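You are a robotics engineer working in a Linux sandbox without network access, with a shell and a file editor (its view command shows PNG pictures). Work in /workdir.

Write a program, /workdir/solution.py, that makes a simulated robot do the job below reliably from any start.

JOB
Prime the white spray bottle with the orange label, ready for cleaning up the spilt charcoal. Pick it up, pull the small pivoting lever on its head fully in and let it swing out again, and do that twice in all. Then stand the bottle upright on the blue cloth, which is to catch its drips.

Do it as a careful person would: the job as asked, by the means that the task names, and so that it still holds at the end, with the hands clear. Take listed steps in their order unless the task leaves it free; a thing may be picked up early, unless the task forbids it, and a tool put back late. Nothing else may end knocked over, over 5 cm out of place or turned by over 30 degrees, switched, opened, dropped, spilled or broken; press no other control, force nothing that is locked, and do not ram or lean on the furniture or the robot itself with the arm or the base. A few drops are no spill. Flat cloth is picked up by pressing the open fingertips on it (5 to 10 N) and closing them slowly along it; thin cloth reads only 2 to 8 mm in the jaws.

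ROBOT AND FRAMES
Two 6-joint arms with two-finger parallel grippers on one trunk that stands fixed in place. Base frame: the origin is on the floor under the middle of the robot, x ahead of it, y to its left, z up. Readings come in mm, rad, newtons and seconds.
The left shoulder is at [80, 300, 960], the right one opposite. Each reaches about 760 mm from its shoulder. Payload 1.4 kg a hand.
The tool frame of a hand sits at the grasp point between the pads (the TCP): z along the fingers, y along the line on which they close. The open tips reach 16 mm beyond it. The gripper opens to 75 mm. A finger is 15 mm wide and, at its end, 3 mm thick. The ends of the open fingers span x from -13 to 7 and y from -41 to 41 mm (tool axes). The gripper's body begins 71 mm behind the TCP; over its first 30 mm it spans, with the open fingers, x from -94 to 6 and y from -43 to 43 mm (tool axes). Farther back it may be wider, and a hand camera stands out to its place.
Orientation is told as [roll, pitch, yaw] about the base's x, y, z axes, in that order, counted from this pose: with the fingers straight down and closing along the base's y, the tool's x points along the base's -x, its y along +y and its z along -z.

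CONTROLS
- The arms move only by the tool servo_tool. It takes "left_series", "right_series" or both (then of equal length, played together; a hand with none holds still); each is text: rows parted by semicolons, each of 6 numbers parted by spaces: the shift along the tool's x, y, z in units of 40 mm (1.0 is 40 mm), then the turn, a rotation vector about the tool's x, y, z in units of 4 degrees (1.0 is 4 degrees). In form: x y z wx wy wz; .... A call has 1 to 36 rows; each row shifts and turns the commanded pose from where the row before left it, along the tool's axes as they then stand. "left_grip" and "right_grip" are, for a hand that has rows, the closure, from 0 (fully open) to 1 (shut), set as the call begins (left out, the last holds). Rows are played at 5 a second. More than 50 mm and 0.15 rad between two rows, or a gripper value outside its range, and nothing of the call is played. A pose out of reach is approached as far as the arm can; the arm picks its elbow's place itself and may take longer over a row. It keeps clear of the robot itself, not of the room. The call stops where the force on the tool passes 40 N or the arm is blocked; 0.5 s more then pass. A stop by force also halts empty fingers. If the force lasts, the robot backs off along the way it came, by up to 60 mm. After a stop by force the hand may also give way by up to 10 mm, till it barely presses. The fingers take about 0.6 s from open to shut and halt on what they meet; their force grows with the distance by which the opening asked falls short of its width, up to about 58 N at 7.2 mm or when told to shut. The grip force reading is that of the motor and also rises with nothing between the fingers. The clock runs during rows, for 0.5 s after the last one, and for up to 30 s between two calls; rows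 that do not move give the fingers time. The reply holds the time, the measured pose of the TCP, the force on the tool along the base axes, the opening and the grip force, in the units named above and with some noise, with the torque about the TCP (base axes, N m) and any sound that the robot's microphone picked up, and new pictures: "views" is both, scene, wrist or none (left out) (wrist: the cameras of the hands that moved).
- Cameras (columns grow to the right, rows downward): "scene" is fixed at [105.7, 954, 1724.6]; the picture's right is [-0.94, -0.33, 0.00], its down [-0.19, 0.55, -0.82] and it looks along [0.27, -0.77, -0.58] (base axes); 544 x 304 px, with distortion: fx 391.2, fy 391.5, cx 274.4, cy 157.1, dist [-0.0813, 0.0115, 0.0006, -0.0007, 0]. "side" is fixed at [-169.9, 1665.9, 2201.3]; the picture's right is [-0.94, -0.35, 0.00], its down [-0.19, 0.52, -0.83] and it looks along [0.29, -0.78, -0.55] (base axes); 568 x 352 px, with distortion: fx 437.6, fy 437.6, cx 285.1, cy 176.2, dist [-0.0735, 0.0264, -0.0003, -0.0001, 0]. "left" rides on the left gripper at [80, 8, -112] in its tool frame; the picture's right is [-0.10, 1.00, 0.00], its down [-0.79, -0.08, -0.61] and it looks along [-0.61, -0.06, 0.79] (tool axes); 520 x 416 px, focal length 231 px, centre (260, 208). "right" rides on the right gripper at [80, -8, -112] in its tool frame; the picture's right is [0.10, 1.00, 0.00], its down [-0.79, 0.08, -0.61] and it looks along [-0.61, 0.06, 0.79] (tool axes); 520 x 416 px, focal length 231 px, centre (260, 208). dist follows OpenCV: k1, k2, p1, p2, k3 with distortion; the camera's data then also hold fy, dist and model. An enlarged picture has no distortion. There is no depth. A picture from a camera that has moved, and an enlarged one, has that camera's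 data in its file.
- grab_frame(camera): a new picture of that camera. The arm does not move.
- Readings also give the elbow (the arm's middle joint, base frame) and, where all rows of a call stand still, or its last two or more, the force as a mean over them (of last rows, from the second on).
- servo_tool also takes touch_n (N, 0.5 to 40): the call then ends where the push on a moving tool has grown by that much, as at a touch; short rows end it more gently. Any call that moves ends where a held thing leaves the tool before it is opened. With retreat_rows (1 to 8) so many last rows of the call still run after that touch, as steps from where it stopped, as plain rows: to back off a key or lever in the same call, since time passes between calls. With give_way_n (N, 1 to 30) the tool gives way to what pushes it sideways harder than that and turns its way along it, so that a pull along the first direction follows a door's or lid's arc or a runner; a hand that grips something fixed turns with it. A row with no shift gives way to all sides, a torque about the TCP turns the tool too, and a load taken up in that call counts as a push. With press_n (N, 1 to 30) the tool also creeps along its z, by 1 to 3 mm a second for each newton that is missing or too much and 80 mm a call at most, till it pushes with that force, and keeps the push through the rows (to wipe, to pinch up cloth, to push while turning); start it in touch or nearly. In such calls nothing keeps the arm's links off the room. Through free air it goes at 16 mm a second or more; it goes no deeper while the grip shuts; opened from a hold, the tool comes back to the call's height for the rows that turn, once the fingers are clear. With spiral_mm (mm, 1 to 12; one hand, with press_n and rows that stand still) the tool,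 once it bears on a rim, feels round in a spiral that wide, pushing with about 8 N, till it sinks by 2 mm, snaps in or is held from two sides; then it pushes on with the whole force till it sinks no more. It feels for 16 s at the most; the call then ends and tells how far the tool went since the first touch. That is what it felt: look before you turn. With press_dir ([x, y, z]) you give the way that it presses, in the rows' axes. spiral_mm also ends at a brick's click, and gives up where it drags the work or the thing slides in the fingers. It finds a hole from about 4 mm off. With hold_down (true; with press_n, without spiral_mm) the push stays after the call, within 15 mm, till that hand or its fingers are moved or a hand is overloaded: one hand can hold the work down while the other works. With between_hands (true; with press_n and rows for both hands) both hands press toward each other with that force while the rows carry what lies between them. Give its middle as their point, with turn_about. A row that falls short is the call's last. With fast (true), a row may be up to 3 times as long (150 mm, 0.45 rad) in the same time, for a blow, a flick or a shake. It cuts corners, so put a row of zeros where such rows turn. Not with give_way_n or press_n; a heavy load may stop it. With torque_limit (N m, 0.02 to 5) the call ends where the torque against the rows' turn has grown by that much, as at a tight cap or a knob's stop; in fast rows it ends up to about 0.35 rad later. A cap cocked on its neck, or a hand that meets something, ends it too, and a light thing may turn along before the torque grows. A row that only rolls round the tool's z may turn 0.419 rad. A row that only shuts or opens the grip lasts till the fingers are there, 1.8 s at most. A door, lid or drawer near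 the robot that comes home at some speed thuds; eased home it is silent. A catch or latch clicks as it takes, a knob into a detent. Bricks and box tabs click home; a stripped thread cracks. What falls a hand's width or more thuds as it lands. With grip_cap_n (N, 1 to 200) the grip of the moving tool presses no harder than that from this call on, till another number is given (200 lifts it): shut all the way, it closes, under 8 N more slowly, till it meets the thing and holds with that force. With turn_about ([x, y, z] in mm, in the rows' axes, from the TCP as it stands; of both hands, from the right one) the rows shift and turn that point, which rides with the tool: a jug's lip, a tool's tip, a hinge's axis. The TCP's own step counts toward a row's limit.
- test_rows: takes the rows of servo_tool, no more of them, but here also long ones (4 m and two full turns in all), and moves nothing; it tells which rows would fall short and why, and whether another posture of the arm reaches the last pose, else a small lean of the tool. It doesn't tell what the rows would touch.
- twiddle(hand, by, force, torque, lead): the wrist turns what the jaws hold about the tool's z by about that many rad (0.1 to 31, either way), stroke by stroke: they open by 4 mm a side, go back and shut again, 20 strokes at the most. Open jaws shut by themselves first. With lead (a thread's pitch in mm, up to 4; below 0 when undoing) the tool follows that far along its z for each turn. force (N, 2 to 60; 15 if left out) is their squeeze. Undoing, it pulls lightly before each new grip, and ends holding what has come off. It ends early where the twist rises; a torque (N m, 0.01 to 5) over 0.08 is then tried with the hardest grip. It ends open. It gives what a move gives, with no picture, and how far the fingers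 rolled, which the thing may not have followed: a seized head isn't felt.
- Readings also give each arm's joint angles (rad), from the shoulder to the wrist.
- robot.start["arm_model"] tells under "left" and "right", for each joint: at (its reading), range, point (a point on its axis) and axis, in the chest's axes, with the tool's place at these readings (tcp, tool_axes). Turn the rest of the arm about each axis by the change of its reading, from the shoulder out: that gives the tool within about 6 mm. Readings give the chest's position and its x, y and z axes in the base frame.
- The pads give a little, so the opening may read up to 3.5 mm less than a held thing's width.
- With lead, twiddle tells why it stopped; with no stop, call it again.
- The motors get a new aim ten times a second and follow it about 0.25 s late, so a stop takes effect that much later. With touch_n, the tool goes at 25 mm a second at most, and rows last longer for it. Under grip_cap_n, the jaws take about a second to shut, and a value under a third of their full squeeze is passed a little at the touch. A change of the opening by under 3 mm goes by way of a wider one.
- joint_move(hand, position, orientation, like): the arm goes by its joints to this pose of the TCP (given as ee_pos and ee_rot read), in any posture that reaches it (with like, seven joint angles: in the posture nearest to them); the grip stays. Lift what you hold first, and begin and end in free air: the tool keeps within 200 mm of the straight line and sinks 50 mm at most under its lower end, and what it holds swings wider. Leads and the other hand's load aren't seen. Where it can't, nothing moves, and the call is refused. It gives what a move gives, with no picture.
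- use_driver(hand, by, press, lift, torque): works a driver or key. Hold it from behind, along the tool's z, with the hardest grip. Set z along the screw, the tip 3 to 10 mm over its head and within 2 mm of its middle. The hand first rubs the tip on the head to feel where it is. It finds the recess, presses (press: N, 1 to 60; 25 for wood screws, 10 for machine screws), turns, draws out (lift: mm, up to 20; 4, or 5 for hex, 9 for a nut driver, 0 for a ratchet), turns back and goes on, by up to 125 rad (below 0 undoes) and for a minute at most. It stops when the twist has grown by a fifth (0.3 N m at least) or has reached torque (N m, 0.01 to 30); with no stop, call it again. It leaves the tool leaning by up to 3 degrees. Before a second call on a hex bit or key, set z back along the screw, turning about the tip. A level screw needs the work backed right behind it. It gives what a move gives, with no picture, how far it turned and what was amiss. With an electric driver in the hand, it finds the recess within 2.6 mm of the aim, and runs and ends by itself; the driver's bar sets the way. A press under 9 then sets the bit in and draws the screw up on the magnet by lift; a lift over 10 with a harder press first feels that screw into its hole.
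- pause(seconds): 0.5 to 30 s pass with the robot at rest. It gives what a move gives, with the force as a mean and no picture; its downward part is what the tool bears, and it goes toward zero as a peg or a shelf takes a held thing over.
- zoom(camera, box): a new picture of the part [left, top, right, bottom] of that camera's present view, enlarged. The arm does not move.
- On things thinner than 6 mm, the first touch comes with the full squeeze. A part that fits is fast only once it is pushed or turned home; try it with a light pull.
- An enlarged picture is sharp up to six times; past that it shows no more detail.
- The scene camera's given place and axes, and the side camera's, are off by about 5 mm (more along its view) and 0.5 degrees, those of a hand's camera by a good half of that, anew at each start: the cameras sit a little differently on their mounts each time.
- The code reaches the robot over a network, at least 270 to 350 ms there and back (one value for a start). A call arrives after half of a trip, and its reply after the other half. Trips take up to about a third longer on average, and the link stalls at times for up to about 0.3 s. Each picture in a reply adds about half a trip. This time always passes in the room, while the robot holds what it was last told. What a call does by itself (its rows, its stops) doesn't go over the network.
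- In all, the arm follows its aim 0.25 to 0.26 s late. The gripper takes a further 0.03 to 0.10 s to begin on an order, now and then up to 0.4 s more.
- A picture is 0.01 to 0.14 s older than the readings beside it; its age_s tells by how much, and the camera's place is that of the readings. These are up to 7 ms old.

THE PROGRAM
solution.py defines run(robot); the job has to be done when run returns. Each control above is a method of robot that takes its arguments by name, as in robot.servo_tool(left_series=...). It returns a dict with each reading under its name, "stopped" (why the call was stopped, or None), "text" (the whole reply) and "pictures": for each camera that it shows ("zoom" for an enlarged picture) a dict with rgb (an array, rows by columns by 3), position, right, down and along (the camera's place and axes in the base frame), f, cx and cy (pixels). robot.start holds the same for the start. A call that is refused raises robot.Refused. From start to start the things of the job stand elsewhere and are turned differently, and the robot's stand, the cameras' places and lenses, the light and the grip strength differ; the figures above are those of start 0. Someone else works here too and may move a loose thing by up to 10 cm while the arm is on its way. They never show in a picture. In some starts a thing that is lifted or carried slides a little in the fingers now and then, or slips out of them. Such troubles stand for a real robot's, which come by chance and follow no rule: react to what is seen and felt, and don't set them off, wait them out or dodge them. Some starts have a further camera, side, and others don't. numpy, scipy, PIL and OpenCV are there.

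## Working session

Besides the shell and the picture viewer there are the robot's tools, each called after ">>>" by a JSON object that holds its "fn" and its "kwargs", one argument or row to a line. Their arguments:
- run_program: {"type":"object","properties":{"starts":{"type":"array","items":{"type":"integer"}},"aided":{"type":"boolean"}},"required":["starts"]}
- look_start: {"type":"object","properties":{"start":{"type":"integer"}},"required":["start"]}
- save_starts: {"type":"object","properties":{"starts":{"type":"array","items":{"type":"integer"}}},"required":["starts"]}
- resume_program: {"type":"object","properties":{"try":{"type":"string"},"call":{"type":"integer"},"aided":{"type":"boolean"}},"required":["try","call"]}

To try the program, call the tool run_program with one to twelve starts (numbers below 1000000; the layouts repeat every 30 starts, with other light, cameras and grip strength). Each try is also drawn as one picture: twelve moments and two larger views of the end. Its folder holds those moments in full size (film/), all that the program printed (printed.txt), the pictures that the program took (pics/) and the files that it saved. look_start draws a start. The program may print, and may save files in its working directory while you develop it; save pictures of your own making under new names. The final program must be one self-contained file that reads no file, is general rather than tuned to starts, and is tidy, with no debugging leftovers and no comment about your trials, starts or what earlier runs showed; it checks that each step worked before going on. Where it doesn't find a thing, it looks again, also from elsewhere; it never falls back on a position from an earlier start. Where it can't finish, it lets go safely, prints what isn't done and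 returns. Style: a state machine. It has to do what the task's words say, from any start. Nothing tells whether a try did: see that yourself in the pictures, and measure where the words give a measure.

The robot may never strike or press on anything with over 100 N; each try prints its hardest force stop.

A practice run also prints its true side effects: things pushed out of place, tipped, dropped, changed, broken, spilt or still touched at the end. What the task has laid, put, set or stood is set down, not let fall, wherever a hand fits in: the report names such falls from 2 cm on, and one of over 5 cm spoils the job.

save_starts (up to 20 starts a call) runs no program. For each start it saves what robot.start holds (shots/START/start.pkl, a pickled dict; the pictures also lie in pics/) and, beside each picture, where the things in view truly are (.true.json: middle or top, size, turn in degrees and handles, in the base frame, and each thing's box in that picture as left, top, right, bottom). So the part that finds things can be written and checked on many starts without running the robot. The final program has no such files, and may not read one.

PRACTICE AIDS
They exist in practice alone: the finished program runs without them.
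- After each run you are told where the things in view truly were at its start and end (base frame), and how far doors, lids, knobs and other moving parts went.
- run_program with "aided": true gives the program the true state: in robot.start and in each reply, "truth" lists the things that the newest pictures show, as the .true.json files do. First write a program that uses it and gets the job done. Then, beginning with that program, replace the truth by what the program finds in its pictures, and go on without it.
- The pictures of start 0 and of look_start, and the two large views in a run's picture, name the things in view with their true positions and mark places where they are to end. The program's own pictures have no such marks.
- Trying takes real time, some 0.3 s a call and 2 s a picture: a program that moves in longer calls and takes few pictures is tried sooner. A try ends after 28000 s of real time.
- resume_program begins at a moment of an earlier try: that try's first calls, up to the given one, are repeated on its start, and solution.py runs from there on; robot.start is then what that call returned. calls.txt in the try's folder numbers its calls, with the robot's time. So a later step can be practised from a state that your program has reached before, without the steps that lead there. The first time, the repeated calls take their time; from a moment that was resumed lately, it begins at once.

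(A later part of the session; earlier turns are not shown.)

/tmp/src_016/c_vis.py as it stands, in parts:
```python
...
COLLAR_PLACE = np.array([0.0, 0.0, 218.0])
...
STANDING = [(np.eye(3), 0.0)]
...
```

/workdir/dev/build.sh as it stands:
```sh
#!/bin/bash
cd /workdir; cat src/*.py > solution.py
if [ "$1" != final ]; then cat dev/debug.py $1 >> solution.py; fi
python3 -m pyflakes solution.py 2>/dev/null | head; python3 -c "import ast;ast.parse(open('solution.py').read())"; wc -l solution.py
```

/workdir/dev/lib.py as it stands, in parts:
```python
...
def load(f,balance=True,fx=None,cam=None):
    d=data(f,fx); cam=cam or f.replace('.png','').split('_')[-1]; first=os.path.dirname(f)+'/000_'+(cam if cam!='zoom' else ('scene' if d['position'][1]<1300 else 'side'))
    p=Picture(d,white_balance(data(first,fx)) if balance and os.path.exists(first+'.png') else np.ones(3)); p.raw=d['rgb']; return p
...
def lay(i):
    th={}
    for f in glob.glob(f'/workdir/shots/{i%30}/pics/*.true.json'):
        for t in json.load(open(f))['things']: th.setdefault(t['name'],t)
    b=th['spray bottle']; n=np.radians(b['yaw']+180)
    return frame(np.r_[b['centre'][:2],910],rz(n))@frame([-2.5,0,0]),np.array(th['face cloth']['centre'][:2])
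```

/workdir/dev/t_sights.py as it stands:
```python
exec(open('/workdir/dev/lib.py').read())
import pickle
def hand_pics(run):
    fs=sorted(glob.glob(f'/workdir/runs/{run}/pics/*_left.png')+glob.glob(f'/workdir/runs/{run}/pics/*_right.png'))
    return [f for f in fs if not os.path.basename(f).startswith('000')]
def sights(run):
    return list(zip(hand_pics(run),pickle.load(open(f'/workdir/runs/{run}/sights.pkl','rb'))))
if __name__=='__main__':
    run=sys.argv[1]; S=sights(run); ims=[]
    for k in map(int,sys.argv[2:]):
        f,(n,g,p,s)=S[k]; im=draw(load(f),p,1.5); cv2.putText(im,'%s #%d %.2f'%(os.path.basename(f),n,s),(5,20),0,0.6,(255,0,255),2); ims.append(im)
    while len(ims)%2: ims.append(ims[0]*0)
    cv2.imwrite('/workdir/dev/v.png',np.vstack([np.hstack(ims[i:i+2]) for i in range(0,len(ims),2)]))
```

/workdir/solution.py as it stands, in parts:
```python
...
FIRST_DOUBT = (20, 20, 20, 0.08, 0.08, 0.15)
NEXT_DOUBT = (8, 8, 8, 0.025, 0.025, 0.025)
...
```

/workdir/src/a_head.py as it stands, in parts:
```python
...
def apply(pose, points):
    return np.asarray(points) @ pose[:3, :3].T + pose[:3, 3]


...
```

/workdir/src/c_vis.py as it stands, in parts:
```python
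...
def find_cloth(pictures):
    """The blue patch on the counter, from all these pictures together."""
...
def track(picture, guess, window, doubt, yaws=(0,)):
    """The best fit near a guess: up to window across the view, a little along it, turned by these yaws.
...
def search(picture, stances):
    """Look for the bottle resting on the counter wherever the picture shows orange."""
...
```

```bash
cd /workdir; cat > dev/t_wb.py <<'E'
import os; os.environ['OMP_NUM_THREADS']=os.environ['OPENBLAS_NUM_THREADS']='1'
__name__='x'; exec(open('/workdir/dev/t_sights.py').read())
cv2.setNumThreads(1)
import multiprocessing as mp
runs=[os.path.basename(os.path.dirname(f)) for f in sorted(glob.glob('/workdir/runs/0*/sights.pkl')) if 29<=int(os.path.basename(os.path.dirname(f))[:3])<=34]
rng=np.random.default_rng(0)
FX={'raw':(False,None),'bal':(True,None),
 'red raw':(False,lambda a:a*[1.25,1,0.87]),'red bal':(True,lambda a:a*[1.25,1,0.87]),
 'blue raw':(False,lambda a:a*[0.8,1,1.2]),'blue bal':(True,lambda a:a*[0.8,1,1.2]),
 'green bal':(True,lambda a:a*[0.85,1.1,0.85]),'magenta bal':(True,lambda a:a*[1.12,0.9,1.15]),
 'dark':(True,lambda a:a*0.6),'bright':(True,lambda a:a*1.45),
 'blur':(True,lambda a:cv2.GaussianBlur(a,(0,0),1.2)),'grain':(True,lambda a:a+rng.normal(0,5,a.shape))}
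def job(run):
    out=[]
    try: S=sights(run)
    except Exception: return out
    if len(hand_pics(run))!=len(S): return out
    for k,(f,(n,g,p,s)) in enumerate(S):
        if k%3!=len(run)%3 and k: continue
        first=norm(g[:3,3]-p[:3,3])>20 or k==0
        row=[]
        for name,(bal,fx) in FX.items():
            pic=load(f,bal,fx); t=track(pic,g,100,FIRST_DOUBT,(0,-.3,.3)) if first else track(pic,g,25,NEXT_DOUBT)
            row.append((t.support,apply(t.pose,COLLAR_PLACE)))
        out.append((f,[r[0] for r in row],[norm(r[1]-row[0][1]) for r in row]))
    return out
import __main__; job.__module__='__main__'
with mp.get_context('fork').Pool(os.cpu_count()) as P: R=sum(P.map(job,runs),[])
sup=np.array([r[1] for r in R]); d=np.array([r[2] for r in R]); print(len(runs),len(R))
for i,n in enumerate(FX): print('%-12s'%n,'support',np.percentile(sup[:,i],[0,2,10,50]).round(2),'<0.3:',(sup[:,i]<.3).sum(),'shift',np.percentile(d[:,i],[50,90,98,100]).round(1))
E
time python3 dev/t_wb.py
```

```text
36 216
raw          support [0.55 0.64 0.71 0.84] <0.3: 0 shift [0. 0. 0. 0.]
bal          support [0.56 0.64 0.71 0.85] <0.3: 0 shift [ 0.1  1.1  3.5 13.6]
red raw      support [0.05 0.11 0.31 0.57] <0.3: 21 shift [  1.4  19.8  78.1 139.4]
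red bal      support [0.56 0.64 0.71 0.83] <0.3: 0 shift [ 0.2  1.2  3.5 10.4]
blue raw     support [0.06 0.34 0.51 0.68] <0.3: 4 shift [  1.    4.    9.4 104.5]
blue bal     support [0.56 0.63 0.7  0.84] <0.3: 0 shift [ 0.1  1.2  3.7 11.1]
green bal    support [0.56 0.64 0.71 0.84] <0.3: 0 shift [ 0.2  1.3  3.3 13.5]
magenta bal  support [0.56 0.62 0.71 0.84] <0.3: 0 shift [ 0.2  1.1  2.9 11.1]
dark         support [0.56 0.61 0.69 0.83] <0.3: 0 shift [0.3 1.5 3.5 9.2]
bright       support [0.53 0.64 0.67 0.81] <0.3: 0 shift [0.3 1.9 3.6 7.8]
blur         support [0.48 0.58 0.62 0.75] <0.3: 0 shift [0.6 2.6 4.5 9.5]
grain        support [0.61 0.65 0.73 0.85] <0.3: 0 shift [ 0.3  1.5  2.8 11.4]
real	3m24.464s
user	6m11.416s
sys	0m1.566s
```

```bash
cd /workdir; cat > dev/t_wb2.py <<'E'
import os; os.environ['OMP_NUM_THREADS']=os.environ['OPENBLAS_NUM_THREADS']='1'
exec(open('/workdir/dev/lib.py').read())
cv2.setNumThreads(1)
import multiprocessing as mp
def job(d):
    s=int(os.path.basename(d)); b,c=lay(s); out=[s]
    for cam in ('scene','side'):
        for bal in (False,True):
            p=load(d+f'/pics/000_{cam}.png',bal); seen=search(p,STANDING); cl=find_cloth([p])
            out+= [seen.support, 999 if seen.pose is None else norm(apply(seen.pose,COLLAR_PLACE)-apply(b,COLLAR_PLACE)), 999 if cl is None else norm(cl.middle-c)]
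    return out
with mp.get_context('fork').Pool(2) as P: R=np.array(P.map(job,sorted(glob.glob('/workdir/shots/*'))))
for k,n in enumerate(('scene raw','scene bal','side raw','side bal')):
    a=R[:,1+3*k:4+3*k]; print(n,'support',np.percentile(a[:,0],[0,5,50]).round(2),'err',np.percentile(a[:,1],[50,95,100]).round(),'cloth',np.percentile(a[:,2],[50,90,100]).round(),'bad',R[(a[:,1]>50)|(a[:,0]<.25),0].astype(int),'nocloth',R[a[:,2]>60,0].astype(int)%30)
E
time python3 dev/t_wb2.py
```

```text
scene raw support [0.75 0.85 0.96] err [ 8. 22. 36.] cloth [ 9. 23. 43.] bad [] nocloth []
scene bal support [0.8  0.88 0.96] err [ 8. 22. 36.] cloth [ 9. 23. 43.] bad [] nocloth []
side raw support [0.78 0.85 0.94] err [ 6. 17. 44.] cloth [ 7. 14. 42.] bad [] nocloth []
side bal support [0.84 0.87 0.95] err [ 6. 17. 44.] cloth [ 7. 15. 42.] bad [] nocloth []
real	1m53.655s
user	3m36.082s
sys	0m0.788s
```

```bash
cd /workdir; for r in runs/0{29,30,31,32,33,34,35,36,43}_*; do grep -v '^Done' $r/printed.txt | sed 's/[0-9]\+/N/g' | sort | uniq -c | sed "s|^|$(basename $r) |"; done | cut -c1-150; echo; grep -l lying runs/*/printed.txt; ls -d runs/0{29,30,31,32,33,34,35,36,43}_* | wc -l
```

```text
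029_start122       1 LIFT: stopped in row N (right hand): the held thing left the tool; the commanded pose is now the measured one
029_start128       2 LIFT: stopped in row N (right hand): the held thing left the tool; the commanded pose is now the measured one
029_start139       2 LIFT: stopped in row N (left hand): the held thing left the tool; the commanded pose is now the measured one
029_start139       1 LIFT: stopped in row N (right hand): the held thing left the tool; the commanded pose is now the measured one
030_start155       2 LIFT: stopped in row N (right hand): the held thing left the tool; the commanded pose is now the measured one
030_start164       1 LIFT: stopped in row N (right hand): the held thing left the tool; the commanded pose is now the measured one
031_start171       1 PICK: the bottle is out of reach
035_start1025       3 LIFT: stopped in row N (right hand): the held thing left the tool; the commanded pose is now the measured one
036_start1035       1 LIFT: the bottle has slid to the end of the grip
036_start1037       1 Not done: the bottle was not stood on the cloth.
036_start1037       1 Not done: the lever was pulled N of N times.
036_start1037      12 PICK: the right camera does not show the bottle where it was
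043_start1044       1 PICK: the left camera does not show the bottle where it was
043_start1044       5 PICK: the right camera does not show the bottle where it was
043_start1047       1 DELIVER: stopped in row N (right hand): the held thing left the tool; the commanded pose is now the measured one
043_start1080       1 LIFT: stopped in row N (right hand): the held thing left the tool; the commanded pose is now the measured one

68
```

View /workdir/runs/043_start1047/film.png

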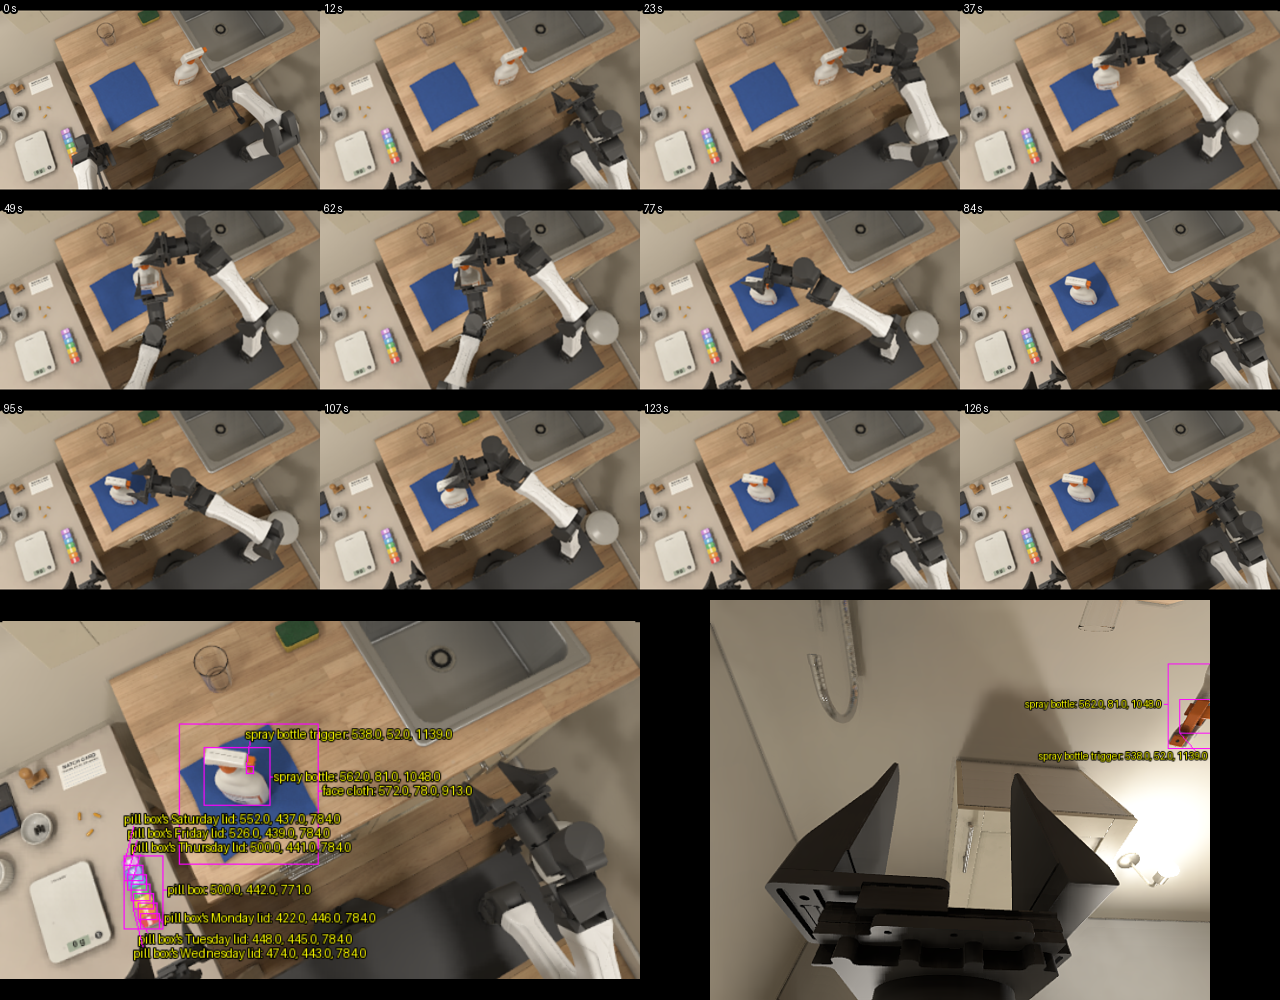

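```bash
cd /workdir; dev/build.sh final; awk 'length>120' solution.py; diff keep/solution_final_v2.py solution.py
```

```text
1272 solution.py
161a162,171
> ROOM_TINT = np.array([1.10, 1.0, 0.85])
> 
> 
> def white_balance(data):
>     """The gains that take a camera's own colour cast out of its pictures, judged by one that shows the room."""
>     pixels = np.asarray(data['rgb'], np.float32)[..., :3].reshape(-1, 3)
>     pixels = pixels[(pixels[:, 1] > 30) & (pixels.max(1) < 250)]
>     return ROOM_TINT / np.median(pixels / pixels[:, 1:2], 0) if len(pixels) else np.ones(3)
> 
> 
165c175
<     def __init__(self, data):
---
>     def __init__(self, data, gains):
172c182,183
<         self.rgb = np.asarray(data['rgb'], np.float32)[..., :3]
---
>         rgb = np.asarray(data['rgb'], np.float32)[..., :3]
>         self.rgb = rgb * np.float32(gains) ** ramp(rgb.min(2, keepdims=True), 255, 200)  # Glare stays white.
808a820
>         self.gains = {camera: white_balance(data) for camera, data in robot.start['pictures'].items()}
817a830,832
>     def first_picture(self, camera):
>         return Picture(self.robot.start['pictures'][camera], self.gains[camera])
> 
819c834
<         picture = Picture(self.robot.grab_frame(camera=camera)['pictures'][camera])
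---
>         picture = Picture(self.robot.grab_frame(camera=camera)['pictures'][camera], self.gains[camera])
829c844,845
<         return Picture(self.robot.zoom(camera=camera, box=[int(v) for v in box])['pictures']['zoom'])
---
>         reply = self.robot.zoom(camera=camera, box=[int(v) for v in box])
>         return Picture(reply['pictures']['zoom'], self.gains[camera])
841c857
<         self.camera_offset = camera_offset(Picture(rig.readings['pictures'][name]), self.pose)
---
>         self.camera_offset = camera_offset(rig.first_picture(name), self.pose)
985c1001
<         pictures = [Picture(self.rig.readings['pictures'][camera]) for camera in self.cameras]
---
>         pictures = [self.rig.first_picture(camera) for camera in self.cameras]
```

>>> {"fn": "run_program", "kwargs": {
  "starts": [1044,1036,500062,500027]
}}

```text
start 1044: the program ran to its end; ended at 88 s after 51 calls; force stops 0; side effects: none; picture: runs/048_start1044/film.png
truly, at the start (base frame, mm): spray bottle middle [650.0, -94.0, 1045.0], turned 173.0 degrees; spray bottle trigger middle [687.0, -99.0, 1135.0], turned to -0.0 degrees (shut 0.0, open 20.0); face cloth middle [522.0, 178.0, 913.0], its own corners [[391.0, 299.0, 913.0], [399.0, 56.0, 914.0], [645.0, 63.0, 913.0], [637.0, 305.0, 914.0]], 100% lying open; pill box's Monday lid middle [372.0, 546.0, 784.0], turned to -0.0 degrees (shut 0.0, open 125.0); pill box's Tuesday lid middle [398.0, 545.0, 784.0], turned to -0.0 degrees (shut 0.0, open 125.0); pill box's Wednesday lid middle [424.0, 543.0, 784.0], turned to -0.0 degrees (shut 0.0, open 125.0); pill box's Thursday lid middle [450.0, 541.0, 784.0], turned to -0.0 degrees (shut 0.0, open 125.0); pill box's Friday lid middle [476.0,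 539.0, 784.0], turned to -0.0 degrees (shut 0.0, open 125.0); pill box middle [450.0, 542.0, 771.0], turned -4.0 degrees; pill box's Saturday lid middle [502.0, 537.0, 784.0], turned to -0.0 degrees (shut 0.0, open 125.0); pill box's Sunday lid middle [528.0, 536.0, 784.0], turned to -0.0 degrees (shut 0.0, open 125.0); top sink unit drawer middle [576.0, 102.0, 779.0], slid to 0.0 (shut 0.0, open 475.0)
truly, at the end (base frame, mm): spray bottle middle [518.0, 182.0, 1049.0], turned -131.0 degrees; spray bottle trigger middle [542.0, 206.0, 1140.0], turned to -0.0 degrees (shut 0.0, open 20.0); face cloth middle [522.0, 178.0, 913.0], its own corners [[391.0, 299.0, 913.0], [399.0, 56.0, 914.0], [645.0, 63.0, 913.0], [637.0, 305.0, 914.0]], 100% lying open
truly, parts that move: spray bottle trigger turns from 0 (shut) to 20 (open) degrees: -0 at the start, -0 to 20 on the way, -0 at the end; pill box's Monday lid turns from 0 (shut) to 125 (open) degrees: -0 at the start, -0 to -0 on the way, -0 at the end; pill box's Tuesday lid turns from 0 (shut) to 125 (open) degrees: -0 at the start, -0 to -0 on the way, -0 at the end; pill box's Wednesday lid turns from 0 (shut) to 125 (open) degrees: -0 at the start, -0 to -0 on the way, -0 at the end; pill box's Thursday lid turns from 0 (shut) to 125 (open) degrees: -0 at the start, -0 to -0 on the way, -0 at the end; pill box's Friday lid turns from 0 (shut) to 125 (open) degrees: -0 at the start, -0 to -0 on the way, -0 at the end; pill box's Saturday lid turns from 0 (shut) to 125 (open) degrees: -0 at the start, -0 to -0 on the way, -0 at the end; pill box's Sunday lid turns from 0 (shut) to 125 (open) degrees: -0 at the start, -0 to -0 on the way, -0 at the end
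Done: the bottle is primed and stands on the cloth.

start 1036: the program ran to its end; ended at 89 s after 53 calls; force stops 0; side effects: none; picture: runs/048_start1036/film.png
truly, at the start (base frame, mm): spray bottle middle [558.0, -78.0, 1045.0], turned -34.0 degrees; spray bottle trigger middle [528.0, -57.0, 1135.0], turned to -0.0 degrees (shut 0.0, open 20.0); face cloth middle [572.0, 128.0, 913.0], its own corners [[441.0, 249.0, 913.0], [449.0, 6.0, 914.0], [695.0, 13.0, 913.0], [687.0, 255.0, 914.0]], 100% lying open; pill box's Monday lid middle [422.0, 496.0, 784.0], turned to -0.0 degrees (shut 0.0, open 125.0); pill box's Tuesday lid middle [448.0, 495.0, 784.0], turned to -0.0 degrees (shut 0.0, open 125.0); pill box's Wednesday lid middle [474.0, 493.0, 784.0], turned to -0.0 degrees (shut 0.0, open 125.0); pill box's Thursday lid middle [500.0, 491.0, 784.0], turned to -0.0 degrees (shut 0.0, open 125.0); pill box middle [500.0, 492.0, 771.0], turned -4.0 degrees; pill box's Friday lid middle [526.0, 489.0, 784.0], turned to -0.0 degrees (shut 0.0, open 125.0); pill box's Saturday lid middle [552.0, 487.0, 784.0], turned to -0.0 degrees (shut 0.0, open 125.0); pill box's Sunday lid middle [578.0, 486.0, 784.0], turned to -0.0 degrees (shut 0.0, open 125.0); top sink unit drawer middle [626.0, 52.0, 779.0], slid to 0.0 (shut 0.0, open 475.0)
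truly, at the end (base frame, mm): spray bottle middle [576.0, 126.0, 1048.0], turned -60.0 degrees; spray bottle trigger middle [558.0, 158.0, 1139.0], turned to -0.0 degrees (shut 0.0, open 20.0); face cloth middle [572.0, 128.0, 913.0], its own corners [[441.0, 249.0, 913.0], [449.0, 6.0, 914.0], [695.0, 12.0, 913.0], [687.0, 255.0, 914.0]], 100% lying open; pill box's Monday lid middle [422.0, 496.0, 784.0], turned to -0.0 degrees (shut 0.0, open 125.0); pill box's Tuesday lid middle [448.0, 495.0, 784.0], turned to -0.0 degrees (shut 0.0, open 125.0)
truly, parts that move: spray bottle trigger turns from 0 (shut) to 20 (open) degrees: -0 at the start, -0 to 20 on the way, -0 at the end; pill box's Monday lid turns from 0 (shut) to 125 (open) degrees: -0 at the start, -0 to -0 on the way, -0 at the end; pill box's Tuesday lid turns from 0 (shut) to 125 (open) degrees: -0 at the start, -0 to -0 on the way, -0 at the end; pill box's Wednesday lid turns from 0 (shut) to 125 (open) degrees: -0 at the start, -0 to -0 on the way, -0 at the end; pill box's Thursday lid turns from 0 (shut) to 125 (open) degrees: -0 at the start, -0 to -0 on the way, -0 at the end; pill box's Friday lid turns from 0 (shut) to 125 (open) degrees: -0 at the start, -0 to -0 on the way, -0 at the end; pill box's Saturday lid turns from 0 (shut) to 125 (open) degrees: -0 at the start, -0 to -0 on the way, -0 at the end; pill box's Sunday lid turns from 0 (shut) to 125 (open) degrees: -0 at the start, -0 to -0 on the way, -0 at the end
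Done: the bottle is primed and stands on the cloth.

start 500062: the program ran to its end; ended at 122 s after 71 calls; force stops 0; side effects: none; picture: runs/048_start500062/film.png
truly, at the start (base frame, mm): spray bottle middle [458.0, -144.0, 1045.0], turned -95.0 degrees; spray bottle trigger middle [461.0, -107.0, 1135.0], turned to -0.0 degrees (shut 0.0, open 20.0); face cloth middle [572.0, 178.0, 913.0], its own corners [[441.0, 299.0, 913.0], [449.0, 56.0, 914.0], [695.0, 63.0, 913.0], [687.0, 305.0, 914.0]], 100% lying open; pill box's Monday lid middle [422.0, 546.0, 784.0], turned to -0.0 degrees (shut 0.0, open 125.0); pill box's Tuesday lid middle [448.0, 545.0, 784.0], turned to -0.0 degrees (shut 0.0, open 125.0); pill box's Wednesday lid middle [474.0, 543.0, 784.0], turned to -0.0 degrees (shut 0.0, open 125.0); pill box's Thursday lid middle [500.0, 541.0, 784.0], turned to -0.0 degrees (shut 0.0, open 125.0); pill box middle [500.0, 542.0, 771.0], turned -4.0 degrees; pill box's Friday lid middle [526.0, 539.0, 784.0], turned to -0.0 degrees (shut 0.0, open 125.0); pill box's Saturday lid middle [552.0, 537.0, 784.0], turned to -0.0 degrees (shut 0.0, open 125.0); pill box's Sunday lid middle [578.0, 536.0, 784.0], turned to -0.0 degrees (shut 0.0, open 125.0); top sink unit drawer middle [626.0, 102.0, 779.0], slid to 0.0 (shut 0.0, open 475.0)
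truly, at the end (base frame, mm): spray bottle middle [542.0, 169.0, 1048.0], turned -59.0 degrees; spray bottle trigger middle [523.0, 202.0, 1138.0], turned to -0.0 degrees (shut 0.0, open 20.0); face cloth middle [572.0, 178.0, 913.0], its own corners [[441.0, 299.0, 913.0], [449.0, 56.0, 914.0], [695.0, 63.0, 913.0], [687.0, 305.0, 914.0]], 100% lying open
truly, parts that move: spray bottle trigger turns from 0 (shut) to 20 (open) degrees: -0 at the start, -0 to 20 on the way, -0 at the end; pill box's Monday lid turns from 0 (shut) to 125 (open) degrees: -0 at the start, -0 to -0 on the way, -0 at the end; pill box's Tuesday lid turns from 0 (shut) to 125 (open) degrees: -0 at the start, -0 to -0 on the way, -0 at the end; pill box's Wednesday lid turns from 0 (shut) to 125 (open) degrees: -0 at the start, -0 to -0 on the way, -0 at the end; pill box's Thursday lid turns from 0 (shut) to 125 (open) degrees: -0 at the start, -0 to -0 on the way, -0 at the end; pill box's Friday lid turns from 0 (shut) to 125 (open) degrees: -0 at the start, -0 to -0 on the way, -0 at the end; pill box's Saturday lid turns from 0 (shut) to 125 (open) degrees: -0 at the start, -0 to -0 on the way, -0 at the end; pill box's Sunday lid turns from 0 (shut) to 125 (open) degrees: -0 at the start, -0 to -0 on the way, -0 at the end
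LIFT: stopped in row 14 (left hand): the held thing left the tool; the commanded pose is now the measured one
Done: the bottle is primed and stands on the cloth.

start 500027: the program ran to its end; ended at 85 s after 49 calls; force stops 0; side effects: none; picture: runs/048_start500027/film.png
truly, at the start (base frame, mm): spray bottle middle [524.0, -162.0, 1045.0], turned 22.0 degrees; spray bottle trigger middle [490.0, -176.0, 1135.0], turned to -0.0 degrees (shut 0.0, open 20.0); face cloth middle [572.0, 128.0, 913.0], its own corners [[441.0, 249.0, 913.0], [449.0, 6.0, 914.0], [695.0, 13.0, 913.0], [687.0, 255.0, 914.0]], 100% lying open; pill box's Monday lid middle [422.0, 496.0, 784.0], turned to -0.0 degrees (shut 0.0, open 125.0); pill box's Tuesday lid middle [448.0, 495.0, 784.0], turned to -0.0 degrees (shut 0.0, open 125.0); pill box's Wednesday lid middle [474.0, 493.0, 784.0], turned to -0.0 degrees (shut 0.0, open 125.0); pill box's Thursday lid middle [500.0, 491.0, 784.0], turned to -0.0 degrees (shut 0.0, open 125.0); pill box middle [500.0, 492.0, 771.0], turned -4.0 degrees; pill box's Friday lid middle [526.0, 489.0, 784.0], turned to -0.0 degrees (shut 0.0, open 125.0); pill box's Saturday lid middle [552.0, 487.0, 784.0], turned to -0.0 degrees (shut 0.0, open 125.0); pill box's Sunday lid middle [578.0, 486.0, 784.0], turned to -0.0 degrees (shut 0.0, open 125.0); top sink unit drawer middle [626.0, 52.0, 779.0], slid to 0.0 (shut 0.0, open 475.0)
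truly, at the end (base frame, mm): spray bottle middle [561.0, 121.0, 1048.0], turned 39.0 degrees; spray bottle trigger middle [530.0, 98.0, 1138.0], turned to -0.0 degrees (shut 0.0, open 20.0); face cloth middle [572.0, 128.0, 913.0], its own corners [[441.0, 249.0, 913.0], [449.0, 6.0, 914.0], [695.0, 12.0, 913.0], [687.0, 255.0, 914.0]], 100% lying open; pill box's Monday lid middle [422.0, 496.0, 784.0], turned to -0.0 degrees (shut 0.0, open 125.0); pill box's Tuesday lid middle [448.0, 495.0, 784.0], turned to -0.0 degrees (shut 0.0, open 125.0); pill box's Wednesday lid middle [474.0, 493.0, 784.0], turned to -0.0 degrees (shut 0.0, open 125.0); pill box's Thursday lid middle [500.0, 491.0, 784.0], turned to -0.0 degrees (shut 0.0, open 125.0); pill box's Friday lid middle [526.0, 489.0, 784.0], turned to -0.0 degrees (shut 0.0, open 125.0); pill box middle [500.0, 492.0, 771.0], turned -4.0 degrees
truly, parts that move: spray bottle trigger turns from 0 (shut) to 20 (open) degrees: -0 at the start, -0 to 20 on the way, -0 at the end; pill box's Monday lid turns from 0 (shut) to 125 (open) degrees: -0 at the start, -0 to -0 on the way, -0 at the end; pill box's Tuesday lid turns from 0 (shut) to 125 (open) degrees: -0 at the start, -0 to -0 on the way, -0 at the end; pill box's Wednesday lid turns from 0 (shut) to 125 (open) degrees: -0 at the start, -0 to -0 on the way, -0 at the end; pill box's Thursday lid turns from 0 (shut) to 125 (open) degrees: -0 at the start, -0 to -0 on the way, -0 at the end; pill box's Friday lid turns from 0 (shut) to 125 (open) degrees: -0 at the start, -0 to -0 on the way, -0 at the end; pill box's Saturday lid turns from 0 (shut) to 125 (open) degrees: -0 at the start, -0 to -0 on the way, -0 at the end; pill box's Sunday lid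 turns from 0 (shut) to 125 (open) degrees: -0 at the start, -0 to -0 on the way, -0 at the end
Done: the bottle is primed and stands on the cloth.
```

```bash
cd /workdir; cp solution.py keep/solution_final_v3.py; rm -rf keep/src_v3; cp -r src keep/src_v3
```

```text
(no output)
```

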